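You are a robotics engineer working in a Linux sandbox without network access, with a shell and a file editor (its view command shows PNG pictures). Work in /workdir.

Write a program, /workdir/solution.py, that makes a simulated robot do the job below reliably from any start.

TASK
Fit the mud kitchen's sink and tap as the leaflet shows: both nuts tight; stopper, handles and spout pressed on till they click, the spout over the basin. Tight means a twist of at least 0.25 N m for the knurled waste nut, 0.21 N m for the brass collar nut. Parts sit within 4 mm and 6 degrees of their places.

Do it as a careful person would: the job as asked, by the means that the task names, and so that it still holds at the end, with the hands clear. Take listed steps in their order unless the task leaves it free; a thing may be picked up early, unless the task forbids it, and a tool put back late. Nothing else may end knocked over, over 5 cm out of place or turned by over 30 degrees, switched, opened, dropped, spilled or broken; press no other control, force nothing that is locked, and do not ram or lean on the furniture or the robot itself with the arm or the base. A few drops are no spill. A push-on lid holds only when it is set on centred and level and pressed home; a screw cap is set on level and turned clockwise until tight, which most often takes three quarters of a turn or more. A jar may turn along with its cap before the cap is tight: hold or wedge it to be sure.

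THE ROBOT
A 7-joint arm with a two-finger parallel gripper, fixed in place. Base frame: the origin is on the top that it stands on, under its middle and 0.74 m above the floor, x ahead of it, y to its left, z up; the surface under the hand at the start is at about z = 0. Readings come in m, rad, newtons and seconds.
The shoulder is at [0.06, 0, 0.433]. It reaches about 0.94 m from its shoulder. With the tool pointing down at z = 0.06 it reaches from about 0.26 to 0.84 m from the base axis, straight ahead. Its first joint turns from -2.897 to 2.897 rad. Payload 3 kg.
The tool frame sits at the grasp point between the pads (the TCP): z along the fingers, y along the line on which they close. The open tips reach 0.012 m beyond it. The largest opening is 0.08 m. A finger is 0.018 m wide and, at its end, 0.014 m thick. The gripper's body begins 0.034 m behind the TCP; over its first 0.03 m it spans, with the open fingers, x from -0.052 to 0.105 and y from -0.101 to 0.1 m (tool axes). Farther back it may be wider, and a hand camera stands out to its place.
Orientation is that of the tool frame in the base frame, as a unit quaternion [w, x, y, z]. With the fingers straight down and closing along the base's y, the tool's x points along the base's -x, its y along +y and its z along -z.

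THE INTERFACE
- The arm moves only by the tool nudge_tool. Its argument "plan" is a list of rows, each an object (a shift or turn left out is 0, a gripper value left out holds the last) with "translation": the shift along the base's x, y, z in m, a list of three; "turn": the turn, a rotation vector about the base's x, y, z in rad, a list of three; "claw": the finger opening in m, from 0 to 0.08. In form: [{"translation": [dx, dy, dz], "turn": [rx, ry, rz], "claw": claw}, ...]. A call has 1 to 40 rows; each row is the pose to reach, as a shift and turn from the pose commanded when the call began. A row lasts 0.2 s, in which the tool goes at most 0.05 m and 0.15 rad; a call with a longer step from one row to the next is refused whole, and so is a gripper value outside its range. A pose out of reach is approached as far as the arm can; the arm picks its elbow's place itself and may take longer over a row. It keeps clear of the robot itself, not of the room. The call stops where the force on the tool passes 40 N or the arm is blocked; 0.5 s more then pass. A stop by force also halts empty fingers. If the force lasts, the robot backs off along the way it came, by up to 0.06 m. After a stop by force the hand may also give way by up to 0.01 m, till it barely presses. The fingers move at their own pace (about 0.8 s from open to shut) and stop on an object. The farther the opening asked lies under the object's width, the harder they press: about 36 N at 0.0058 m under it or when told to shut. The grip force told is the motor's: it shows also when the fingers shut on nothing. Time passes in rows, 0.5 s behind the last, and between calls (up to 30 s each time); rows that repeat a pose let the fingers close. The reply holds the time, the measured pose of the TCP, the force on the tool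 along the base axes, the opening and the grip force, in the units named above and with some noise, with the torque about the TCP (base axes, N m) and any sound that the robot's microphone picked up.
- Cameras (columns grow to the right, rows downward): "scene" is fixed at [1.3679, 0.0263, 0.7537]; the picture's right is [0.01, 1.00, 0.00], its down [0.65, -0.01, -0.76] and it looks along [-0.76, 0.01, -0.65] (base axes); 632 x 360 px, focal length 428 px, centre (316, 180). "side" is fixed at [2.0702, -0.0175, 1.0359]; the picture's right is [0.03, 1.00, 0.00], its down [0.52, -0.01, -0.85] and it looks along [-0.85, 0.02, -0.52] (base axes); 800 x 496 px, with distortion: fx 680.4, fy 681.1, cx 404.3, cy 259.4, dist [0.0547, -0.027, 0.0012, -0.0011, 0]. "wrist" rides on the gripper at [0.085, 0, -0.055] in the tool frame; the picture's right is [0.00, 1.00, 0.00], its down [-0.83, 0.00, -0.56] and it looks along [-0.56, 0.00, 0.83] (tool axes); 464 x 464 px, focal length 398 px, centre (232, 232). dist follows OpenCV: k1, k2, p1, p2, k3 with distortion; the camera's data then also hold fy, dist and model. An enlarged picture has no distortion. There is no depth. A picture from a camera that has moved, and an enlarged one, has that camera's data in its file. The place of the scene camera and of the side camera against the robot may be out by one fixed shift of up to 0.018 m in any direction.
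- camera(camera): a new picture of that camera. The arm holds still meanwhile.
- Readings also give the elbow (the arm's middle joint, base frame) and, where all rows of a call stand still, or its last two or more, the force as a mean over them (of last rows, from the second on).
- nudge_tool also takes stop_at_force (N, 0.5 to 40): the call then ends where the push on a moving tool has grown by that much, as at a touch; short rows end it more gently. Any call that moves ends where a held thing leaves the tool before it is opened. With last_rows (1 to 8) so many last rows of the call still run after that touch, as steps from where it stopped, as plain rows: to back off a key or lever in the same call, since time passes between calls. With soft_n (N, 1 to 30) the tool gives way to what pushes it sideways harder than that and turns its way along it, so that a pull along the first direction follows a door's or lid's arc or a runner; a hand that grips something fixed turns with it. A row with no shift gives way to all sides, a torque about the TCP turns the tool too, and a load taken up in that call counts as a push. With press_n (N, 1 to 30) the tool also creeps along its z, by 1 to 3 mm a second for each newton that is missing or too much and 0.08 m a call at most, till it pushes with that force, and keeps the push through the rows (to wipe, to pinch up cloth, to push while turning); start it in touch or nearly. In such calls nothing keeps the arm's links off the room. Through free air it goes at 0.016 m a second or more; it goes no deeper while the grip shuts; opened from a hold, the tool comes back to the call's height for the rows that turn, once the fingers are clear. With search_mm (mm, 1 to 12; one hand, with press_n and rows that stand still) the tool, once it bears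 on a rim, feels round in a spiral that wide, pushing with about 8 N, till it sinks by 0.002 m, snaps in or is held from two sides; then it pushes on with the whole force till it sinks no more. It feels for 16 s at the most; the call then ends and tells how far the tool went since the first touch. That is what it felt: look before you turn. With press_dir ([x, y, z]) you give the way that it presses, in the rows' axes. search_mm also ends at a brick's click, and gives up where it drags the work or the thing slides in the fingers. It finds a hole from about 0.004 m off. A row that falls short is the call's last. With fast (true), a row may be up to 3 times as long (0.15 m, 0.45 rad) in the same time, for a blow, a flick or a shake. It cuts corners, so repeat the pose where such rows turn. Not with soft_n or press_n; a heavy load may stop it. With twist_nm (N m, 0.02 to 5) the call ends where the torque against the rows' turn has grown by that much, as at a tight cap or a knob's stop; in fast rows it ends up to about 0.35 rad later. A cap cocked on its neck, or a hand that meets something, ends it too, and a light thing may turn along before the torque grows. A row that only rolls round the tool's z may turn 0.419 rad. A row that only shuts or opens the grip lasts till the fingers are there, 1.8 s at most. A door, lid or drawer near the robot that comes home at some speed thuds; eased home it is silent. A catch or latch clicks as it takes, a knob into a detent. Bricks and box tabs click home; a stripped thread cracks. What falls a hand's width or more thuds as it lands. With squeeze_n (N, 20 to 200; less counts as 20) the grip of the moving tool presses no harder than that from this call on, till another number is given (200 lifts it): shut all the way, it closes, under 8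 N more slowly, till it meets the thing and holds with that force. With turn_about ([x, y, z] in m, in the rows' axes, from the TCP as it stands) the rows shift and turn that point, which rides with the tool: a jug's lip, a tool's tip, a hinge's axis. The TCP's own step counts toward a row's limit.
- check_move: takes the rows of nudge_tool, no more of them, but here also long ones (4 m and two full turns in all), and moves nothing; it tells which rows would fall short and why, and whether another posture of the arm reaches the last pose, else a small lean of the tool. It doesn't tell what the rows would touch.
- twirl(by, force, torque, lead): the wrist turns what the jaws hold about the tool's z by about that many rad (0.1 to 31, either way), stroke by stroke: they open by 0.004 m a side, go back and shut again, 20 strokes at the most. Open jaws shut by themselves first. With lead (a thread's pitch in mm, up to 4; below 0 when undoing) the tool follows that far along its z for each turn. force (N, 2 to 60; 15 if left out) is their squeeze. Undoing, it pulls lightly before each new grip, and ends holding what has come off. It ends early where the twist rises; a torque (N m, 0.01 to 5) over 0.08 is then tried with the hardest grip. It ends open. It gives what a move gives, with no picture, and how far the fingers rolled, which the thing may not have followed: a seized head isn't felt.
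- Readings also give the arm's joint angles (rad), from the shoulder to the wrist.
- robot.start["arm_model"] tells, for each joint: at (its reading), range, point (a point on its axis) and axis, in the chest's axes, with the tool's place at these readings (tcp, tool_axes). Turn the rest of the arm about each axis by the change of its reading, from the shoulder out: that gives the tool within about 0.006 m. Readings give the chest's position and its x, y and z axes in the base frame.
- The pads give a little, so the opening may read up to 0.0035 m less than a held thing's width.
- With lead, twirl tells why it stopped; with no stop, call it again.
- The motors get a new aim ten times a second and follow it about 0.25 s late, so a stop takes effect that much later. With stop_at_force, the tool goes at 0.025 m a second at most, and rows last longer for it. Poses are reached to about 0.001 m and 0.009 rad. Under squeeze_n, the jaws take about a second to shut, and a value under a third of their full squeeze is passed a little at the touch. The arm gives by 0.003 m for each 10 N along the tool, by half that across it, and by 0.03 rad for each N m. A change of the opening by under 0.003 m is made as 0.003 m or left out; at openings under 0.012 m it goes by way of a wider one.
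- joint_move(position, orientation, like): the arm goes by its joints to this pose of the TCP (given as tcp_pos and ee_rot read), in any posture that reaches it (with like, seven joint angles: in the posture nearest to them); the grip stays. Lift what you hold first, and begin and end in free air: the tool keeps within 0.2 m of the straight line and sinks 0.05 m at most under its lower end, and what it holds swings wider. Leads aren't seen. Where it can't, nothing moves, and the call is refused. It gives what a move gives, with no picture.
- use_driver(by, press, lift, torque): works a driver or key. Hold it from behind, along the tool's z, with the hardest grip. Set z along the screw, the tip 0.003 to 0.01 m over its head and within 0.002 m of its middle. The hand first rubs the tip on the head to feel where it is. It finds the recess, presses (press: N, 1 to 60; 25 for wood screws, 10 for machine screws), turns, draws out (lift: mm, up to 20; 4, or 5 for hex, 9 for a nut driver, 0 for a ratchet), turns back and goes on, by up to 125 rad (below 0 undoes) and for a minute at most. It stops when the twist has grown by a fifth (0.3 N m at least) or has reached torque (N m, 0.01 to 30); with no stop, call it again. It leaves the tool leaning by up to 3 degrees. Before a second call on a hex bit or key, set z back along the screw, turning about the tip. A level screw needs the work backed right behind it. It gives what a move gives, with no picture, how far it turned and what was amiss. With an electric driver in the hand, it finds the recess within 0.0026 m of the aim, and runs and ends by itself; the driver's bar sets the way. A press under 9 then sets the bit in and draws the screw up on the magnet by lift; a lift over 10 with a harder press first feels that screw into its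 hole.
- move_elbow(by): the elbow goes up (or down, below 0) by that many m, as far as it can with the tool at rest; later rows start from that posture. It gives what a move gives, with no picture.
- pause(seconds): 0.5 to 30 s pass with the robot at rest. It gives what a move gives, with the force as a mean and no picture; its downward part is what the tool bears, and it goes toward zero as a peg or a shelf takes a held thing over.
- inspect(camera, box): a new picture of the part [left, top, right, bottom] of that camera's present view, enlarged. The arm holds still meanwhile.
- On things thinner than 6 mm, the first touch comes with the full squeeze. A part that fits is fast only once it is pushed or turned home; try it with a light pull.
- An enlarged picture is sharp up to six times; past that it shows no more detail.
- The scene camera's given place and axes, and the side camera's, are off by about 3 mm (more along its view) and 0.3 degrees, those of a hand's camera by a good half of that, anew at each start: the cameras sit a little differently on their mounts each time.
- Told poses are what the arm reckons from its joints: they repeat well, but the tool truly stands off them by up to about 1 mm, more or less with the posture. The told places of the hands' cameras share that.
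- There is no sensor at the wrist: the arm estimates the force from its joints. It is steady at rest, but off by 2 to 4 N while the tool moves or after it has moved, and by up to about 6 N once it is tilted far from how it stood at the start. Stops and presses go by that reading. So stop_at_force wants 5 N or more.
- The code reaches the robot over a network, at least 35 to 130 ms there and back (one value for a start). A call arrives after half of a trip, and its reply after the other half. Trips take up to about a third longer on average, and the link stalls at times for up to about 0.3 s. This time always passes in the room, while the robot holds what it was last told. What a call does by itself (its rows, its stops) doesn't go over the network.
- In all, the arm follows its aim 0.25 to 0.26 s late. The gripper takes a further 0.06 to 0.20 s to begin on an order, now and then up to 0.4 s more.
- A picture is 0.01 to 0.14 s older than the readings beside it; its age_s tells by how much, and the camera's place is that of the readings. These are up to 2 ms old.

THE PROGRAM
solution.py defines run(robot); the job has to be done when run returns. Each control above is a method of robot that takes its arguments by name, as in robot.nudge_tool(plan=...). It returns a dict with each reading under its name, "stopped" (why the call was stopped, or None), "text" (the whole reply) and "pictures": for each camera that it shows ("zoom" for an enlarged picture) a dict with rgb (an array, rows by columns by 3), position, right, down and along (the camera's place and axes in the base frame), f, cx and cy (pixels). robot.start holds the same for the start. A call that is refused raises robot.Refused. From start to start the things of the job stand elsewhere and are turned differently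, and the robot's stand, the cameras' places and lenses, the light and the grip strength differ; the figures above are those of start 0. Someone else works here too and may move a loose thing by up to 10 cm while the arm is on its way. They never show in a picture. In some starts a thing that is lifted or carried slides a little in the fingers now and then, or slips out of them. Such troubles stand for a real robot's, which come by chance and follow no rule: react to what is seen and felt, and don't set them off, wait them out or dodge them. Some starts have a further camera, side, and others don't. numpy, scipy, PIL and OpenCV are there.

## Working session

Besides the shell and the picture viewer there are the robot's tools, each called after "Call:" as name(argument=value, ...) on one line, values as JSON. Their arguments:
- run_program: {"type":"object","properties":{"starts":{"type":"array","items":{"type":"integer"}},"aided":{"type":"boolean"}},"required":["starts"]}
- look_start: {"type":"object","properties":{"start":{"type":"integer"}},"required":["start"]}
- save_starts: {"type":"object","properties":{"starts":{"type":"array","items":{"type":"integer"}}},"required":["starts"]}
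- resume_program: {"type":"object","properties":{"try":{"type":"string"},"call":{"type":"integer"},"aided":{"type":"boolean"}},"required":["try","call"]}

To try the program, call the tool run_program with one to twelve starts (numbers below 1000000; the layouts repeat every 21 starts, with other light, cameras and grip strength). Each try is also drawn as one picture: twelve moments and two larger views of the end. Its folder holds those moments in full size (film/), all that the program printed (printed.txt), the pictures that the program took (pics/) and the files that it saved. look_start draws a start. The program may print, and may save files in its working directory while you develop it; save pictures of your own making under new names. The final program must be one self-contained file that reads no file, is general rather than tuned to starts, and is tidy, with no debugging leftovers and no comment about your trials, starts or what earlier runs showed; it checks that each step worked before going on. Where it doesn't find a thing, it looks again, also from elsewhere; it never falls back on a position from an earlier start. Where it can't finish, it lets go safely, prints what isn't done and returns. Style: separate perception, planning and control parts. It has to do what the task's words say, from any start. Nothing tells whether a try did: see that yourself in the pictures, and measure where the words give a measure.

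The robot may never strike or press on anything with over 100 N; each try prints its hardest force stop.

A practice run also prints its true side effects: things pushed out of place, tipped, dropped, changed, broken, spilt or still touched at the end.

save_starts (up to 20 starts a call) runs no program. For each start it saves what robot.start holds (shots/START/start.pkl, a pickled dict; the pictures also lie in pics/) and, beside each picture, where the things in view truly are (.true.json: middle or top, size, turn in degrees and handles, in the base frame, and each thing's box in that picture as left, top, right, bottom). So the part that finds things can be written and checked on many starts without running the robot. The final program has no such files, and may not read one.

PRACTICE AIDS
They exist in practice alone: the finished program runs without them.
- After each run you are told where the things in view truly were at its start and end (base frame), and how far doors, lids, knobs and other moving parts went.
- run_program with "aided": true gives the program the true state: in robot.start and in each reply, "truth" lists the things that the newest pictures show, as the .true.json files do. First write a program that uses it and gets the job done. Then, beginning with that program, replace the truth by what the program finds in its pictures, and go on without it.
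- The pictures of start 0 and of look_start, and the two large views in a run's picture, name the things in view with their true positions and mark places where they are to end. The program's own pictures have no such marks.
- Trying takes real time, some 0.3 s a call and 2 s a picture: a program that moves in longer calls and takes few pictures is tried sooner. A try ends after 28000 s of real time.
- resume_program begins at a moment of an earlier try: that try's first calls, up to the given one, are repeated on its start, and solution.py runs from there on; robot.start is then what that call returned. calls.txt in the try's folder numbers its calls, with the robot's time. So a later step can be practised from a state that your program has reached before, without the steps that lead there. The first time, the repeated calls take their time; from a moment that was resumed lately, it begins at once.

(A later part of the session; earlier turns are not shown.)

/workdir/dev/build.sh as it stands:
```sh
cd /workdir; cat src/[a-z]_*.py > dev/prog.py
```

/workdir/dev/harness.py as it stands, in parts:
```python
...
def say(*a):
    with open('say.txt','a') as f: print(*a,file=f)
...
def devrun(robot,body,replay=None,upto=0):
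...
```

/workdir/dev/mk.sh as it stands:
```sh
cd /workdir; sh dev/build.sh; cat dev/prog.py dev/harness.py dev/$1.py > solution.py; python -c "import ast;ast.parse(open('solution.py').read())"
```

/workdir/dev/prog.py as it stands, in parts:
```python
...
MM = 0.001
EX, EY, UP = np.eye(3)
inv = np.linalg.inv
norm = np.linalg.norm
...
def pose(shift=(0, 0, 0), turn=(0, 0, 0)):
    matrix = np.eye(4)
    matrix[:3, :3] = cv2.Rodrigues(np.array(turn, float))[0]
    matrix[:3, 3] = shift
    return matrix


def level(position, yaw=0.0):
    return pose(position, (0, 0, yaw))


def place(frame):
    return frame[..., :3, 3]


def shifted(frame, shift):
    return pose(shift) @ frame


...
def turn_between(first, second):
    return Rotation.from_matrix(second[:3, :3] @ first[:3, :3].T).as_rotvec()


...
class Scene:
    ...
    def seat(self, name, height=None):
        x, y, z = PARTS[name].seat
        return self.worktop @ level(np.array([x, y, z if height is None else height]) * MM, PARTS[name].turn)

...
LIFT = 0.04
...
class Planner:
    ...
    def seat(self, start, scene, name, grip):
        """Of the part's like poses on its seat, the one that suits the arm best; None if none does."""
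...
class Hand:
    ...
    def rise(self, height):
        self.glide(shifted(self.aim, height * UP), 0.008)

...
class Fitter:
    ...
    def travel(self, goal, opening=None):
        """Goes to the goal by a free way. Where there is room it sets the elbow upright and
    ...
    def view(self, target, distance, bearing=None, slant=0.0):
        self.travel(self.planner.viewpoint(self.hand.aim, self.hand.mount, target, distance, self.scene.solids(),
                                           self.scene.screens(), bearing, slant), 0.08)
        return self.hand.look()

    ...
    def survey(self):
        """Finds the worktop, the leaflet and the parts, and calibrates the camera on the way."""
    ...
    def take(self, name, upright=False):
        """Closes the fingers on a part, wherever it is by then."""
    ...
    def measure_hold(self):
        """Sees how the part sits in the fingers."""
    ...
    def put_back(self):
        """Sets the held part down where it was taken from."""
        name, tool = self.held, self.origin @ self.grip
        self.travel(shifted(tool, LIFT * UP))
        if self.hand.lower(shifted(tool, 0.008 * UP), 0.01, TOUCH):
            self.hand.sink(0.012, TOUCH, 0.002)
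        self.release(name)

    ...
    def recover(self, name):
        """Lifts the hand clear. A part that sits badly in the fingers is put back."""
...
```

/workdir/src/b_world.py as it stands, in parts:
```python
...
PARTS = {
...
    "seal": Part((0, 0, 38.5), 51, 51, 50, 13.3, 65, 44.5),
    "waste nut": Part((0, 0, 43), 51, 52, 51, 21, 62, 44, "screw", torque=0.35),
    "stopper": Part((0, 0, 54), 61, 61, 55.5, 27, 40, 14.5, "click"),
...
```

View /workdir/v.png

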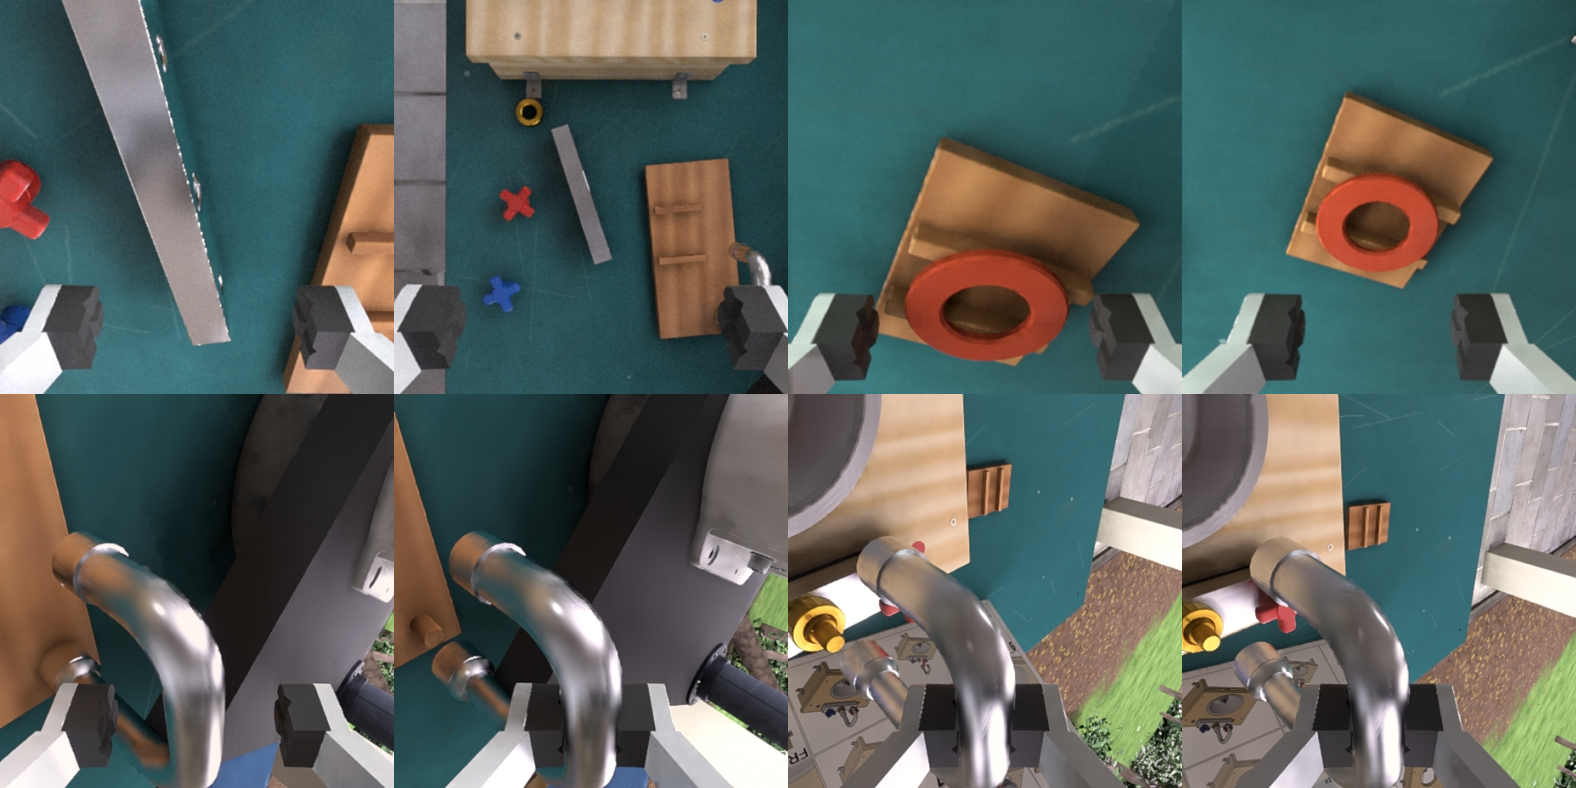

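```bash
cd /workdir/dev; cat > e5.py <<'E'
TN={'basin':'small steel basin','seal':'red waste seal','waste nut':'knurled waste nut','stopper':'black sink stopper','gasket':'black tap gasket','bridge':'chrome tap bridge','collar nut':'brass collar nut','red handle':'red tap handle','blue handle':'blue tap handle','spout':'swan neck spout'}
def body(tap):
    f=Fitter(tap); f.survey(); h=f.hand; sc=f.scene; gone=set()
    for rnd in range(2):
      for name in ('collar nut','waste nut','red handle','bridge','blue handle','stopper','gasket'):
        if name in gone: continue
        stage='take'
        try:
            f.take(name); t0=h.reading['clock']; o=place(h.tool); stage='lift'; h.rise(LIFT); f.measure_hold(); g1=f.grip
            stage='carry'; seat=f.planner.seat(h.aim,sc,name,f.grip); f.travel(shifted(seat,(PARTS[name].over-PARTS[name].set_on+15)*MM*UP)@f.grip); f.measure_hold(); g2=f.grip
            stage='back'; f.travel(shifted(f.origin@f.grip,LIFT*UP)); f.measure_hold(); g3=f.grip
            d=lambda g:(np.round(place(inv(g)@f.first_grip@pose())*0+ (place(inv(g))-place(inv(f.first_grip)))*1e3,1).tolist(),np.round(turn_between(inv(f.first_grip),inv(g)),2).tolist())
            big=max(norm(place(inv(g))-place(inv(f.first_grip))) for g in (g1,g2,g3))>0.0018
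            say('EV',name,*(['slid',d(g1),d(g2),d(g3)] if big else ['ok'])); stage='down'; f.put_back()
        except Trouble as t:
            say('EV',name,'TROUBLE',stage,str(t)[:60],'at',np.round((place(h.tool)-o)*1e3),'dt %.1f'%(h.reading['clock']-t0),'W',np.round(place(inv(sc.worktop)@h.tool)*1e3))
            p=place(h.tool)
            try: f.recover(name)
            except Trouble: pass
            if f.held: f.put_back(); continue
            f.view(p*(1,1,0),0.45); r=tap.r.camera(camera='wrist'); tt=r['truth']; tt=tt['things'] if isinstance(tt,dict) else tt
            e=[x for x in tt if x['name']==TN[name]]; say('EV landed',[(x['centre'],x['tilt'],x['foot_top_z']) for x in e],'from',np.round(p,3))
            if e and e[0]['tilt']<5 and e[0]['foot_top_z'][0]<0.022: sc.parts[name]=level((*e[0]['centre'][:2],e[0]['foot_top_z'][0]),np.radians(e[0]['yaw']))
            else: gone.add(name); sc.parts.pop(name,None)
def run(robot): devrun(robot,body)
E
sh mk.sh e5
```

```text
(no output)
```

Call:
run_program(starts=[3,7,8,9,10,11], aided=true)

```text
start 3: the program ran to its end; ended at 746 s after 407 calls; force stops 0; side effects: none; picture: runs/042_start3/film.png
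truly, at the start (base frame, m): small steel basin middle [0.859, -0.238, 0.031], turned 123.0 degrees; red waste seal middle [0.679, -0.317, 0.018], turned 125.0 degrees; black tap gasket middle [0.302, 0.146, 0.023], turned 140.0 degrees; chrome tap bridge middle [0.407, 0.187, 0.01], turned 141.0 degrees; knurled waste nut middle [0.608, -0.372, 0.009], turned 102.0 degrees; black sink stopper middle [0.795, -0.41, 0.015], turned 138.0 degrees; brass collar nut middle [0.53, 0.168, 0.007], turned 125.0 degrees; red tap handle middle [0.461, 0.255, 0.013], turned 99.0 degrees; blue tap handle middle [0.399, 0.343, 0.013], turned 159.0 degrees; swan neck spout middle [0.225, 0.146, 0.069], turned 50.0 degrees; tap parts board middle [0.273, 0.143, 0.015], turned 140.0 degrees
truly, at the end (base frame, m): small steel basin middle [0.859, -0.238, 0.031], turned 123.0 degrees; red waste seal middle [0.679, -0.317, 0.018], turned 125.0 degrees; black tap gasket middle [0.302, 0.147, 0.023], turned 141.0 degrees; chrome tap bridge middle [0.522, -0.034, 0.104], turned 148.0 degrees; knurled waste nut middle [0.598, -0.371, 0.009], turned 149.0 degrees; black sink stopper middle [0.796, -0.411, 0.015], turned 139.0 degrees; brass collar nut middle [0.531, 0.169, 0.007], turned 127.0 degrees; red tap handle middle [0.462, 0.255, 0.013], turned 100.0 degrees; blue tap handle middle [0.455, 0.341, 0.013], turned 155.0 degrees; swan neck spout middle [0.227, 0.147, 0.069], turned 53.0 degrees; tap parts board middle [0.274, 0.143, 0.015], turned 141.0 degrees; leaflet middle [0.33, -0.246, 0.133], turned 150.0 degrees

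start 7: the program ran to its end; ended at 743 s after 445 calls; force stops 0; side effects: none; picture: runs/042_start7/film.png
truly, at the start (base frame, m): small steel basin middle [0.793, -0.162, 0.031], turned 151.0 degrees; red waste seal middle [0.646, -0.245, 0.018], turned 130.0 degrees; black tap gasket middle [0.271, 0.175, 0.023], turned 134.0 degrees; chrome tap bridge middle [0.32, 0.258, 0.01], turned 119.0 degrees; knurled waste nut middle [0.621, -0.359, 0.009], turned 146.0 degrees; black sink stopper middle [0.672, -0.403, 0.015], turned 102.0 degrees; brass collar nut middle [0.422, 0.297, 0.007], turned 152.0 degrees; red tap handle middle [0.371, 0.336, 0.013], turned 115.0 degrees; blue tap handle middle [0.268, 0.398, 0.013], turned 157.0 degrees; swan neck spout middle [0.195, 0.183, 0.069], turned 44.0 degrees; tap parts board middle [0.242, 0.175, 0.015], turned 134.0 degrees
truly, at the end (base frame, m): small steel basin middle [0.793, -0.162, 0.031], turned 151.0 degrees; red waste seal middle [0.646, -0.245, 0.018], turned 130.0 degrees; black tap gasket middle [0.271, 0.175, 0.023], turned 136.0 degrees; chrome tap bridge middle [0.32, 0.261, 0.01], turned 118.0 degrees; knurled waste nut middle [0.622, -0.359, 0.009], turned 143.0 degrees; black sink stopper middle [0.672, -0.4, 0.015], turned 101.0 degrees; brass collar nut middle [0.423, 0.297, 0.007], turned 158.0 degrees; red tap handle middle [0.371, 0.336, 0.013], turned 115.0 degrees; blue tap handle middle [0.267, 0.398, 0.013], turned 156.0 degrees; swan neck spout middle [0.195, 0.183, 0.069], turned 45.0 degrees; tap parts board middle [0.242, 0.175, 0.015], turned 134.0 degrees; leaflet middle [0.33, -0.236, 0.133], turned 120.0 degrees

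start 8: the program ran to its end; ended at 667 s after 404 calls; force stops 0; side effects: none; picture: runs/042_start8/film.png
truly, at the start (base frame, m): small steel basin middle [0.763, 0.454, 0.031], turned 166.0 degrees; red waste seal middle [0.692, 0.283, 0.018], turned 179.0 degrees; black tap gasket middle [0.097, 0.321, 0.023], turned -179.0 degrees; chrome tap bridge middle [0.081, 0.4, 0.01], turned 178.0 degrees; knurled waste nut middle [0.787, 0.27, 0.009], turned 174.0 degrees; black sink stopper middle [0.777, 0.169, 0.015], turned -147.0 degrees; brass collar nut middle [0.21, 0.395, 0.007], turned -179.0 degrees; red tap handle middle [0.159, 0.487, 0.013], turned 152.0 degrees; blue tap handle middle [0.007, 0.498, 0.013], turned -146.0 degrees; swan neck spout middle [0.039, 0.271, 0.069], turned 91.0 degrees; leaflet middle [0.451, 0.082, 0.133], turned -167.0 degrees; ribbed seal rest middle [0.692, 0.283, 0.008], turned 179.0 degrees
truly, at the end (base frame, m): small steel basin middle [0.763, 0.454, 0.031], turned 166.0 degrees; red waste seal middle [0.692, 0.283, 0.018], turned 179.0 degrees; black tap gasket middle [0.101, 0.32, 0.023], turned -178.0 degrees; chrome tap bridge middle [0.076, 0.404, 0.019], turned -165.0 degrees; knurled waste nut middle [0.788, 0.271, 0.009], turned -180.0 degrees; black sink stopper middle [0.777, 0.169, 0.015], turned -144.0 degrees; brass collar nut middle [0.211, 0.396, 0.007], turned 171.0 degrees; red tap handle middle [0.158, 0.488, 0.013], turned 152.0 degrees; blue tap handle middle [0.006, 0.499, 0.013], turned -145.0 degrees; swan neck spout middle [0.038, 0.271, 0.069], turned 91.0 degrees; tap parts board middle [0.077, 0.3, 0.015], turned -179.0 degrees; leaflet middle [0.451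, 0.082, 0.133], turned -167.0 degrees

start 9: the program ran to its end; ended at 744 s after 432 calls; force stops 0; side effects: sk gasket is still touched; picture: runs/042_start9/film.png
truly, at the start (base frame, m): small steel basin middle [0.455, -0.648, 0.031], turned 69.0 degrees; red waste seal middle [0.278, -0.625, 0.018], turned 85.0 degrees; black tap gasket middle [0.3, -0.027, 0.023], turned 74.0 degrees; chrome tap bridge middle [0.414, -0.081, 0.01], turned 79.0 degrees; knurled waste nut middle [0.245, -0.708, 0.009], turned 86.0 degrees; black sink stopper middle [0.301, -0.777, 0.015], turned 90.0 degrees; brass collar nut middle [0.528, -0.109, 0.007], turned 110.0 degrees; red tap handle middle [0.512, -0.027, 0.013], turned 64.0 degrees; blue tap handle middle [0.445, 0.057, 0.013], turned 149.0 degrees; swan neck spout middle [0.269, 0.044, 0.069], turned -16.0 degrees; leaflet middle [0.06, -0.384, 0.133], turned 77.0 degrees; ribbed seal rest middle [0.278, -0.625, 0.008], turned 85.0 degrees
truly, at the end (base frame, m): small steel basin middle [0.455, -0.648, 0.031], turned 69.0 degrees; red waste seal middle [0.278, -0.625, 0.018], turned 85.0 degrees; black tap gasket middle [0.318, -0.031, 0.1], turned 74.0 degrees; chrome tap bridge middle [0.414, -0.081, 0.01], turned 80.0 degrees; knurled waste nut middle [0.244, -0.711, 0.009], turned 88.0 degrees; black sink stopper middle [0.301, -0.771, 0.015], turned 90.0 degrees; brass collar nut middle [0.528, -0.11, 0.007], turned 110.0 degrees; red tap handle middle [0.513, -0.027, 0.013], turned 63.0 degrees; blue tap handle middle [0.447, 0.057, 0.013], turned 149.0 degrees; swan neck spout middle [0.269, 0.044, 0.069], turned -16.0 degrees; tap parts board middle [0.285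, -0.002, 0.015], turned 74.0 degrees; leaflet middle [0.06, -0.384, 0.133], turned 77.0 degrees

start 10: the program ran to its end; ended at 223 s after 132 calls; force stops 0; side effects: sk bridge is still touched; picture: runs/042_start10/film.png
truly, at the start (base frame, m): small steel basin middle [0.784, 0.43, 0.031], turned -172.0 degrees; red waste seal middle [0.698, 0.221, 0.018], turned -173.0 degrees; black tap gasket middle [0.23, 0.203, 0.023], turned -141.0 degrees; chrome tap bridge middle [0.145, 0.397, 0.01], turned -164.0 degrees; knurled waste nut middle [0.796, 0.211, 0.009], turned 169.0 degrees; black sink stopper middle [0.784, 0.272, 0.015], turned -180.0 degrees; brass collar nut middle [0.222, 0.553, 0.007], turned -161.0 degrees; red tap handle middle [0.143, 0.522, 0.013], turned 146.0 degrees; blue tap handle middle [0.011, 0.445, 0.013], turned 167.0 degrees; swan neck spout middle [0.215, 0.128, 0.069], turned 129.0 degrees
truly, at the end (base frame, m): small steel basin middle [0.847, 0.363, 0.031], turned -173.0 degrees; red waste seal middle [0.698, 0.221, 0.018], turned -173.0 degrees; black tap gasket middle [0.23, 0.203, 0.023], turned -141.0 degrees; chrome tap bridge middle [0.45, 0.298, 0.215], turned -180.0 degrees; knurled waste nut middle [0.797, 0.21, 0.009], turned 168.0 degrees; black sink stopper middle [0.784, 0.272, 0.015], turned -180.0 degrees; brass collar nut middle [0.223, 0.553, 0.007], turned -162.0 degrees; red tap handle middle [0.145, 0.523, 0.013], turned 145.0 degrees; blue tap handle middle [0.011, 0.445, 0.013], turned 167.0 degrees; swan neck spout middle [0.215, 0.128, 0.069], turned 129.0 degrees; leaflet middle [0.605, 0.035, 0.133], turned -173.0 degrees; tap parts board middle [0.228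, 0.174, 0.015], turned -141.0 degrees; ribbed seal rest middle [0.698, 0.221, 0.008], turned -173.0 degrees

start 11: the program ran to its end; ended at 694 s after 417 calls; force stops 0; side effects: none; picture: runs/042_start11/film.png
truly, at the start (base frame, m): small steel basin middle [0.741, 0.462, 0.031], turned 179.0 degrees; red waste seal middle [0.742, 0.318, 0.018], turned -175.0 degrees; black tap gasket middle [0.138, 0.319, 0.023], turned -178.0 degrees; chrome tap bridge middle [0.086, 0.395, 0.01], turned -173.0 degrees; knurled waste nut middle [0.783, 0.197, 0.009], turned -164.0 degrees; black sink stopper middle [0.856, 0.213, 0.015], turned 179.0 degrees; brass collar nut middle [0.194, 0.553, 0.007], turned -161.0 degrees; red tap handle middle [0.117, 0.476, 0.013], turned 164.0 degrees; blue tap handle middle [-0.01, 0.475, 0.013], turned 176.0 degrees; swan neck spout middle [0.081, 0.268, 0.069], turned 92.0 degrees; tap parts board middle [0.119, 0.298, 0.015], turned -178.0 degrees
truly, at the end (base frame, m): small steel basin middle [0.741, 0.462, 0.031], turned 179.0 degrees; red waste seal middle [0.742, 0.318, 0.018], turned -175.0 degrees; black tap gasket middle [0.139, 0.318, 0.023], turned -178.0 degrees; chrome tap bridge middle [0.086, 0.396, 0.01], turned -173.0 degrees; knurled waste nut middle [0.784, 0.196, 0.009], turned -163.0 degrees; black sink stopper middle [0.858, 0.213, 0.015], turned -178.0 degrees; brass collar nut middle [0.195, 0.554, 0.007], turned -162.0 degrees; red tap handle middle [0.117, 0.476, 0.013], turned 165.0 degrees; blue tap handle middle [-0.009, 0.476, 0.013], turned 176.0 degrees; swan neck spout middle [0.081, 0.268, 0.069], turned 92.0 degrees; tap parts board middle [0.119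, 0.298, 0.015], turned -178.0 degrees; leaflet middle [0.415, 0.078, 0.133], turned 177.0 degrees
```

```bash
cd /workdir; for d in runs/042*; do echo $d $(grep -c 'EV.* ok' $d/say.txt); grep -E '^EV|Error|^Trace' $d/say.txt | grep -v ' ok$' | sed 's/  */ /g' | cut -c1-220; done
```

```text
runs/042_start10 1
EV collar nut slid ([1.9, 0.3, -1.5], [0.0, -0.0, -0.0]) ([1.1, 0.3, -1.0], [-0.0, -0.01, -0.0]) ([1.6, 0.3, -1.3], [0.0, -0.0, -0.0])
EV waste nut slid ([0.9, 0.2, -1.0], [0.0, -0.01, 0.0]) ([1.5, 0.3, -1.4], [0.0, -0.0, 0.0]) ([0.8, 0.2, -1.0], [0.0, -0.01, 0.0])
EV bridge TROUBLE back a place is out of reach at [ 306. -101. 165.] dt 9.7 W [-136. -1. 186.]
Traceback (most recent call last):
Traceback (most recent call last):
runs/042_start11 9
EV collar nut slid ([0.3, 0.2, -0.2], [0.0, 0.01, 0.0]) ([-0.0, 0.3, 0.2], [0.0, 0.01, 0.0]) ([0.4, 0.2, 3.4], [0.0, 0.02, 0.0])
EV stopper TROUBLE carry joint_move was refused: it found no way there; nothing moved at [-407. 222. 92.] dt 7.9 W [ 1. 1. 123.]
EV gasket slid ([-1.1, 0.2, 1.3], [-0.0, -0.0, 0.01]) ([-1.2, 0.1, 1.5], [-0.0, -0.0, 0.01]) ([-1.1, 0.2, 1.3], [-0.0, -0.0, 0.0])
EV bridge slid ([0.1, -0.3, 0.1], [-0.0, 0.0, 0.0]) ([0.0, -0.3, 0.2], [-0.0, 0.0, 0.0]) ([0.0, -0.3, 2.4], [-0.0, 0.0, 0.0])
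EV gasket TROUBLE lift a move was stopped: stopped in row 6: the held thing left th at [-0. -1. 39.] dt 1.6 W [-114. 264. 65.]
EV landed [([0.139, 0.318, 0.023], 0, [0.02, 0.025])] from [0.186 0.32 0.064]
runs/042_start3 8
EV waste nut TROUBLE carry a move was stopped: stopped in row 5: the held thing left th at [ 7. -6. 98.] dt 5.6 W [-267. -250. 122.]
EV landed [([0.597, -0.371, 0.009], 0, [0.0, 0.018])] from [ 0.614 -0.377 0.121]
EV bridge TROUBLE back a move was stopped: stopped in row 8: the held thing left th at [ 116. -201. 181.] dt 14.4 W [-74. 70. 205.]
EV landed [([0.522, -0.034, 0.104], 0, [0.094, 0.114])] from [ 0.523 -0.014 0.204]
EV stopper slid ([-2.2, -0.0, 2.5], [0.0, 0.03, 0.0]) ([-3.6, -0.0, 3.3], [0.0, 0.01, -0.0]) ([-3.1, -0.0, 2.9], [-0.0, 0.01, -0.0])
EV gasket slid ([-1.7, -0.2, 1.5], [-0.0, -0.0, 0.01]) ([-1.9, -0.8, 3.4], [0.01, -0.05, 0.0]) ([-2.1, -0.3, 4.7], [0.01, -0.07, 0.01])
EV collar nut slid ([0.5, -0.1, 0.2], [-0.0, 0.02, 0.0]) ([-1.2, -0.1, 3.2], [0.0, 0.03, 0.0]) ([-2.7, -0.1, 5.8], [-0.0, 0.05, -0.0])
runs/042_start7 10
EV bridge slid ([-1.9, 0.2, 1.2], [-0.0, -0.01, -0.01]) ([-1.9, -0.1, 1.3], [0.01, -0.01, -0.01]) ([-2.0, 0.2, 1.2], [-0.0, -0.01, -0.01])
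EV stopper slid ([-1.9, 0.1, 1.6], [0.0, -0.0, 0.0]) ([-1.6, 0.1, 1.3], [0.0, -0.0, -0.0]) ([-2.1, -0.1, 6.2], [0.01, -0.01, -0.0])
EV gasket slid ([-1.4, -0.0, 2.2], [-0.0, -0.02, -0.0]) ([-1.1, 0.0, 1.6], [-0.0, -0.02, 0.0]) ([-0.7, 0.1, 1.2], [0.0, -0.01, 0.0])
EV stopper slid ([-0.2, -0.1, -0.1], [-0.0, -0.0, 0.0]) ([-0.0, 0.0, -0.3], [-0.01, -0.0, 0.0]) ([-1.4, -0.2, 3.9], [0.0, -0.04, -0.0])
runs/042_start8 8
EV bridge TROUBLE carry a move was stopped: stopped in row 5: the held thing left th at [ -1. 3. 156.] dt 5.6 W [-30. 370. 178.]
EV landed [([0.076, 0.404, 0.019], 90, [0.0, 0.038])] from [0.08 0.404 0.178]
EV gasket slid ([0.3, 0.1, 1.2], [0.0, 0.02, -0.0]) ([-3.6, -0.2, -1.4], [0.01, -0.05, 0.01]) ([-3.4, 0.1, 1.4], [0.01, -0.0, 0.0])
EV waste nut slid ([0.2, -0.1, -0.4], [0.0, -0.01, 0.0]) ([1.3, -0.1, -1.0], [0.0, 0.0, -0.0]) ([-0.3, -0.3, 2.3], [0.01, -0.03, -0.0])
EV red handle slid ([0.0, 0.1, 0.1], [-0.0, -0.0, -0.0]) ([-0.5, -0.1, 5.3], [-0.0, 0.01, 0.0]) ([-0.0, 0.1, 4.7], [-0.01, -0.0, 0.0])
EV gasket slid ([-1.7, -0.8, -2.8], [-0.0, -0.04, 0.01]) ([-2.1, -0.5, 3.3], [0.0, 0.04, 0.0]) ([-1.7, -0.7, 2.6], [-0.0, 0.03, 0.01])
runs/042_start9 11
EV stopper slid ([-3.2, -0.1, 1.8], [0.0, -0.07, -0.0]) ([-2.2, -0.1, 1.2], [0.0, -0.05, 0.0]) ([-3.2, -0.2, 1.8], [0.0, -0.07, -0.0])
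EV stopper slid ([-3.3, -0.0, 1.9], [-0.0, -0.07, 0.0]) ([-1.9, -0.1, 1.1], [-0.0, -0.04, 0.0]) ([-2.7, -0.0, 1.5], [-0.0, -0.06, 0.0])
EV gasket TROUBLE back joint_move was refused: it found no way there; nothing moved at [22. -6. 49.] dt 19.8 W [-124. 269. 75.]
Traceback (most recent call last):
```

```bash
cd /workdir; ls; wc -l src/*; cat src/a_geometry.py src/b_world.py
```

```text
dev
m_scene0.png
m_scene1.png
pics
runs
shots
solution.py
src
start0
tools_show.py
v.png
v0.png
  217 src/a_geometry.py
  153 src/b_world.py
  199 src/c_perception.py
  202 src/d_finders.py
  241 src/e_planning.py
  147 src/g_control.py
  359 src/h_job.py
 1518 total
"""Fits the mud kitchen's sink and tap in the order of the leaflet.

Geometry    poses, solids and the shapes of the parts, the worktop and the robot
Perception  finds shapes in the wrist camera's pictures, by colour first and then by edges
Planning    chooses grips, viewpoints and paths that are in reach and clear of things
Control     moves the arm and the fingers and takes the pictures
The job     the steps of the leaflet, each one checked before the next begins

Poses are 4 x 4 matrices; units are metres, radians and newtons unless a name says otherwise.
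"""
import itertools
from dataclasses import dataclass, field

import cv2
import numpy as np
from scipy.ndimage import gaussian_filter1d
from scipy.optimize import least_squares
from scipy.spatial.transform import Rotation

# ======================================================================================
# Geometry
# ======================================================================================

MM = 0.001
EX, EY, UP = np.eye(3)
inv = np.linalg.inv
norm = np.linalg.norm


class Trouble(Exception):
    """Something did not go as planned; the step may look afresh and try again."""


def pose(shift=(0, 0, 0), turn=(0, 0, 0)):
    matrix = np.eye(4)
    matrix[:3, :3] = cv2.Rodrigues(np.array(turn, float))[0]
    matrix[:3, 3] = shift
    return matrix


def level(position, yaw=0.0):
    return pose(position, (0, 0, yaw))


def place(frame):
    return frame[..., :3, 3]


def shifted(frame, shift):
    return pose(shift) @ frame


def carry(frame, points):
    """The points, given in the frame (or in each of a stack of frames), in the outer frame."""
    return points @ np.swapaxes(frame[..., :3, :3], -1, -2) + frame[..., None, :3, 3]


def spot(frame, x=0.0, y=0.0, z=0.0):
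    return (frame @ (x, y, z, 1))[:3]


def turn_between(first, second):
    return Rotation.from_matrix(second[:3, :3] @ first[:3, :3].T).as_rotvec()


def blend(first, second, share):
    """The pose that lies this share of the way from the first to the second."""
    result = pose(turn=share * turn_between(first, second)) @ first
    result[:3, 3] = place(first) + share * (place(second) - place(first))
    return result


def yaw_of(frame):
    return np.arctan2(frame[1, 0], frame[0, 0])


def tilt_of(frame):
    return np.arccos(min(1.0, abs(frame[2, 2])))


def wrap(angle, period=2 * np.pi):
    return (angle + period / 2) % period - period / 2


def unit(vectors):
    return vectors / np.maximum(norm(vectors, axis=-1, keepdims=True), 1e-12)


def heading(angle):
    return np.stack([np.cos(angle), np.sin(angle), np.zeros_like(angle)], -1)


def apart(first, second):
    """The level distance between two points."""
    return norm((np.asarray(first) - second)[..., :2], axis=-1)


def hand_down(position, yaw=0.0, pitch=0.0, roll=0.0):
    """A tool pose with the fingers down and the camera looking along the yaw.

    Pitch leans the hand away from its camera's side, roll leans it towards a finger."""
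    upright = level(position, yaw) @ np.diag([-1.0, 1, -1, 1])
    return upright @ pose(turn=(roll, 0, 0)) @ pose(turn=(0, pitch, 0))


@dataclass
class Solid:
    """A box, widened all round its z axis by a radius and drilled along it by a bore."""
    low: np.ndarray
    high: np.ndarray
    radius: float = 0.0
    bore: float = 0.0
    frame: np.ndarray = field(default_factory=pose)

    def at(self, frame):
        return Solid(self.low, self.high, self.radius, self.bore, frame @ self.frame)

    def ball(self):
        """The middle and the radius of a ball that holds the solid."""
        half = (self.high - self.low) / 2
        return spot(self.frame, *(self.low + half)), np.hypot(norm(half[:2]) + self.radius, half[2])

    def corners(self):
        rim = self.radius * heading(np.arange(12) * np.pi / 6)
        corners = np.array(list(itertools.product(*zip(self.low, self.high))))
        return carry(self.frame, (corners[:, None] + rim).reshape(-1, 3))

    def distance(self, points):
        local = (points - place(self.frame)) @ self.frame[:3, :3]
        x, y, z = np.moveaxis(np.maximum(self.low - local, local - self.high), -1, 0)
        side = np.hypot(x.clip(0), y.clip(0)) + np.maximum(x, y).clip(max=0) - self.radius
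        if self.bore:
            side = np.maximum(side, self.bore - np.hypot(local[..., 0], local[..., 1]))
        return np.hypot(side.clip(0), z.clip(0)) + np.maximum(side, z).clip(max=0)

    def skin(self, pitch):
        """Points on the solid, about a pitch apart."""
        def span(low, high):
            return np.linspace(low, high, 1 + int(np.ceil((high - low) / pitch)))

        if self.radius:
            rings = [r * heading(span(0, 2 * np.pi * r) / r) for r in span(max(self.bore, MM), self.radius)]
            points = np.vstack([np.vstack(rings) + z * UP for z in span(self.low[2], self.high[2])])
        else:
            points = np.array(list(itertools.product(*map(span, self.low, self.high))))
        points = carry(self.frame, points)
        return points[np.abs(self.distance(points)) < 0.1 * MM]


def box(xs, ys, zs, bore=0.0):
    """A box from three ranges in mm."""
    low, high = np.sort([xs, ys, zs]).T * MM
    return Solid(low, high, bore=bore * MM)


def drum(radius, zs, bore=0.0, at=(0, 0)):
    """An upright cylinder or ring, in mm."""
    return Solid(UP * zs[0] * MM, UP * zs[1] * MM, radius * MM, bore * MM, pose(np.r_[at, 0] * MM))


def rod(radius, start, end):
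    """A cylinder between two points, in mm."""
    along = np.subtract(end, start)
    turn = Rotation.align_vectors([along], [UP])[0].as_rotvec()
    return drum(radius, (0, norm(along))).at(pose(np.multiply(start, MM), turn))


def distance_to(solids, points, within):
    """Each point's distance from the nearest solid, as far as it lies under `within`."""
    flat = points.reshape(-1, 3)
    nearest = np.full(len(flat), float(within))
    low, high = flat.min(0), flat.max(0)
    for solid in solids:
        middle, reach = solid.ball()
        if norm(middle - middle.clip(low, high)) < reach + within:
            near = np.flatnonzero(((flat - middle) ** 2).sum(1) < (reach + within) ** 2)
            nearest[near] = np.minimum(nearest[near], solid.distance(flat[near]))
    return nearest.reshape(points.shape[:-1])


# An edge is a list of rows: a point, the direction there and, for a tube's outline, its radius.

def circle(radius, z, at=(0, 0)):
    angles = np.linspace(0, 2 * np.pi, int(np.clip(4 * radius, 24, 120)), endpoint=False)
    return np.c_[(radius * heading(angles) + (*at, z)) * MM, heading(angles + np.pi / 2), 0 * angles]


def line(*corners, tube=0.0, pitch=3.0):
    rows = []
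    for start, end in zip(corners, corners[1:]):
        along = np.subtract(end, start)
        count = int(np.clip(norm(along) / pitch, 1, 40))
        rows += [[*(start + along * (i + 0.5) / count) * MM, *unit(along), tube * MM] for i in range(count)]
    return np.array(rows)


def frame_edges(xs, ys, z):
    return line(*[(xs[i], ys[j], z) for i, j in ((0, 0), (1, 0), (1, 1), (0, 1), (0, 0))])


@dataclass
class Shape:
    """What a thing looks like, with the origin in the middle of its foot."""
    solids: list
    edges: list
    colour: str = ""
    top: float = 0.0          # height of the face that shows its colour
    period: float = 0.0       # the turn after which it looks the same; 0 for round things

    def solids_at(self, frame):
        return [solid.at(frame) for solid in self.solids]

    def edges_at(self, frame):
        return [np.c_[carry(frame, rows[:, :3]), rows[:, 3:6] @ frame[:3, :3].T, rows[:, 6]] for rows in self.edges]

    def skin(self, pitch=8 * MM):
        return np.vstack([solid.skin(pitch) for solid in self.solids])


STEM_PITCH = 58


def nut_shape(radius, bore, height, colour):
    """A knurled ring whose rims are chamfered."""
    solids = [drum(radius - 0.3, (1, height - 0.8), bore + 0.2), drum(radius - 1, (0, height), bore + 1.2)]
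    rims = ((radius - 0.8, height), (radius, height - 0.8), (bore + 1, height), (bore, height - 1), (radius - 0.2, 1))
    return Shape(solids, [circle(r, z) for r, z in rims], colour, height * MM)


def plate_shape(height, holes, chamfer, colour):
    """The gasket or the bridge: a bar with a hole for each of the three stems."""
    centres = (-STEM_PITCH, 0, STEM_PITCH)
    solids = [box(xs, (-19, 19), (0, height), bore + chamfer / 2).at(pose((x * MM, 0, 0)))
              for x, xs, bore in zip(centres, ((-22, 29), (-29, 29), (-29, 22)), holes)]
    edges = [frame_edges((-80, 80), (-19, 19), z) for z in (0, height)]
    for x, bore in zip(centres, holes):
        edges += [circle(bore + chamfer, height, (x, 0)), circle(bore, height - chamfer if chamfer else 0, (x, 0))]
    return Shape(solids, edges, colour, height * MM, np.pi)


def handle_shape(colour):
    """A hub with a cross of four arms, whose edges are rounded."""
    corners = [(y, z) for y in (-3.5, 3.5) for z in (17, 22.5)]
    arm = [((11, *corner), (20, *corner)) for corner in corners]
    arm += [((20, *corners[i]), (20, *corners[j])) for i, j in ((0, 1), (1, 3), (3, 2), (2, 0))]
    edges = [line(*carry(level((0, 0, 0), k * np.pi / 2), np.array(ends)), tube=2, pitch=1.5)
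             for k in range(4) for ends in arm]
    solids = [drum(10.8, (0, 11)), drum(9.5, (11, 24)), drum(8.7, (24, 26)),
              box((-21.3, 21.3), (-4.8, 4.8), (15.7, 23.9)), box((-4.8, 4.8), (-21.3, 21.3), (15.7, 23.9))]
    return Shape(solids, edges + [circle(11, 1), circle(9, 26)], colour, 0.024, np.pi / 2)


def spout_shape():
    """The origin is under the socket and the nozzle lies along +x."""
    bend = np.linspace(0, np.pi / 2, 5)
    path = ([(0, 0, 31)] + [(37 - 37 * np.cos(a), 0, 70.5 + 37 * np.sin(a)) for a in bend]
            + [(67 + 18 * np.sin(a), 0, 89.5 + 18 * np.cos(a)) for a in bend] + [(85, 0, 73)])
    solids = [drum(11.7, (0, 19)), drum(8.5, (19, 31)), drum(9, (60, 72), at=(85, 0))]
    edges = [line(*path, tube=8), line((0, 0, 1), (0, 0, 18), tube=12, pitch=1.5),
             line((85, 0, 61), (85, 0, 71), tube=9.3, pitch=1.5), circle(12, 0), circle(12, 19.3),
             circle(9, 28.5), circle(9.3, 60, (85, 0)), circle(9.3, 72, (85, 0))]
    return Shape(solids + [rod(7.6, a, b) for a, b in zip(path, path[1:])], edges, "steel", 0.112, 2 * np.pi)


SHAPES = {
    "basin": Shape([drum(90.7, (59, 60.5), 80), drum(80, (45, 59), 77), drum(76.5, (30, 45), 73.5),
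                    drum(73, (15, 30), 70), drum(69, (2.5, 15), 66), drum(65, (0, 2.5), 13.5)],
                   [circle(91, 60.2), circle(79.5, 60), circle(13.3, 2)], "steel", 0.06),
    "seal": Shape([drum(23.9, (0, 4), 13.1)], [circle(r, z) for r in (24, 13) for z in (0.2, 3.8)], "red", 0.004),
    "waste nut": nut_shape(23, 12.3, 18, "steel"),
    "stopper": Shape([drum(8.5, (0, 7)), drum(16.6, (7, 11.8)), drum(7.4, (11.8, 26)), drum(5.6, (26, 29))],
                     [circle(17, 7.3), circle(16.8, 12), circle(5.9, 29),
                      line((0, 0, 13), (0, 0, 26), tube=7.7, pitch=1.5)], "black", 0.012),
    "gasket": plate_shape(5, (7, 9.9, 7), 0, "black"),
    "bridge": plate_shape(20, (6.7, 9.7, 6.7), 1.1, "steel"),
    "collar nut": nut_shape(16, 9.25, 13, "brass"),
    "red handle": handle_shape("red"),
    "blue handle": handle_shape("blue"),
    "spout": spout_shape(),
}

# Between the fingers, which close along its y, the seal is oval.
SQUEEZED_SEAL = Shape(SHAPES["seal"].solids, [rows * (1, 0.93, 1, 1, 1, 1, 1) for rows in SHAPES["seal"].edges],
                      "red", 0.004)

# The seal is handed out on a wooden rest, the gasket and the spout on a wooden board.
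REST_HEIGHT = {"seal": 0.0154, "gasket": 0.020}
SEAL_REST = [drum(50, (0, 8)), drum(30, (8, 16))]
BOARD = [box((-105, 105), (-50, 50), (0, 10))] + [box((x - 4, x + 4), (-7, 48), (10, 20)) for x in (-10, 50)]
SPOUT_ON_BOARD = pose((-0.081, -0.028, 0.0104), (0, 0.03, 0))
BOARD_WITH_SPOUT = Shape(
    BOARD + SHAPES["spout"].solids_at(SPOUT_ON_BOARD),
    [frame_edges((-105, 105), (-50, 50), 10)] + SHAPES["spout"].edges_at(SPOUT_ON_BOARD),
    "no table", 0.01, 2 * np.pi)

# The leaflet leans back from its front edge, which lies along y; it faces +x.
LEAFLET_TOP = (-153, 265)
LEAFLET = Shape(
    [box((-193, 0), (-210, 210), (0, 6))]
    + [box((-193 + 30 * k / 8, LEAFLET_TOP[0] * k / 8 - 6), (-210, 210), (33 * k, 33 * k + 33)) for k in range(8)],
    [line((0, -210, 0), (0, 210, 0), (LEAFLET_TOP[0], 210, LEAFLET_TOP[1]),
          (LEAFLET_TOP[0], -210, LEAFLET_TOP[1]), (0, -210, 0))], period=2 * np.pi)


# The worktop's frame: the origin is on the table under the drain, x points to the front
# and y to the side of the blue dot.
DECK = 94
STEM_LINE = -136
DOTS = {"red": -100, "blue": 100}
DOT_RADIUS = 7.8
DECK_X, DECK_Y = (-174, 106), (-160, 160)
STEMS = (-STEM_PITCH, STEM_PITCH)

WORKTOP = Shape(
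    [box(DECK_X, DECK_Y, (76, DECK), bore=81.5), box(DECK_X, DECK_Y, (0, 76), bore=100),
     drum(26, (0, 35.5)), drum(12, (35.5, 51)), drum(8, (DECK, 116), at=(STEM_LINE, 0)),
     drum(9, (116, 135), at=(STEM_LINE, 0)), drum(6, (135, 151), at=(STEM_LINE, 0))]
    + [drum(r, zs, at=(STEM_LINE, y)) for y in STEMS for r, zs in ((6, (DECK, 124)), (4, (124, 134)))],
    [circle(DOT_RADIUS, DECK, (STEM_LINE, y)) for y in DOTS.values()]
    + [line((STEM_LINE, y, 98), (STEM_LINE, y, 121), tube=6) for y in STEMS]
    + [line((STEM_LINE, y, 125), (STEM_LINE, y, 133), tube=4, pitch=1) for y in STEMS]
    + [line((STEM_LINE, 0, 137), (STEM_LINE, 0, 150), tube=6, pitch=1)]
    + [circle(81.5, DECK), circle(26, 35.5), circle(8.7, 51), frame_edges(DECK_X, DECK_Y, DECK)])


@dataclass
class Part:
    """Where a part belongs and how it is held, in mm. Heights are those of its foot."""
    seat: tuple               # its place at the end, in the worktop's frame
    over: float               # the top of what it goes over or into
    entry: float              # where the close fit begins
    set_on: float             # how far down it goes without force
    grip: float               # the TCP's height above its foot
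    opening: float            # of the fingers before they shut on it
    width: float              # that the fingers read when they hold it
    fixing: str = "release"
    turn: float = 0.0         # of its seat against the worktop
    torque: float = 0.0       # N m, with a margin over what counts as tight
    cant: float = 0.0         # it goes in tipped away from the fingers by this angle


PARTS = {
    "basin": Part((0, 0, 36), DECK, 63, 59, 46.5, 45, 4.5, "centre", cant=0.1),
    "seal": Part((0, 0, 38.5), 51, 51, 50, 13.3, 65, 44.5),
    "waste nut": Part((0, 0, 43), 51, 52, 51, 21, 62, 44, "screw", torque=0.35),
    "stopper": Part((0, 0, 54), 61, 61, 55.5, 27, 40, 14.5, "click"),
    "gasket": Part((STEM_LINE, 0, DECK), 151, 135, 132, 6, 56, 37, "flatten", np.pi / 2),
    "bridge": Part((STEM_LINE, 0, 99), 151, 135, 99, 23, 60, 37.5, turn=np.pi / 2),
    "collar nut": Part((STEM_LINE, 0, 119), 151, 135, 128, 14, 50, 30.5, "screw", torque=0.3),
    "red handle": Part((STEM_LINE, STEMS[0], 122), 134, 134, 123.5, 20, 60, 32, "click"),
    "blue handle": Part((STEM_LINE, STEMS[1], 122), 134, 134, 123.5, 20, 60, 32, "click"),
    "spout": Part((STEM_LINE, 0, 134.5), 151, 151, 136, 83, 50, 15, "click"),
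}

TABLE = box((-2000, 2000), (-2000, 2000), (-50, 0))
ROBOT_STAND = [box((-210, 140), (-130, 220), (68, 100)), drum(85, (0, 520), at=(60, 0)),
               drum(38, (0, 1200), at=(-170, 170))]

# The hand, in the tool's frame: body, counterweight, camera with its arm, flange, cable.
HAND = [box((-19, 19), (-102, 102), (-106, -34)), box((-52, -19), (-16, 16), (-82, -46)),
        box((75, 111), (-18, 18), (-85, -49)), box((19, 75), (-12, 12), (-100, -70)),
        drum(90, (-150, -112)), box((-15, 15), (60, 107), (-128, -85))]


def finger_solids(opening):
    """The two fingers in the tool's frame."""
    half = opening / MM / 2
    return [box((-wide, wide), (side * (half + inner), side * (half + outer)), zs) for side in (-1, 1)
            for wide, inner, outer, zs in ((9.5, 0, 14.5, (-7, 12)), (10, 3, 20, (-22, -7)),
                                           (10.5, 3, 25.5, (-35, -22)))]
```

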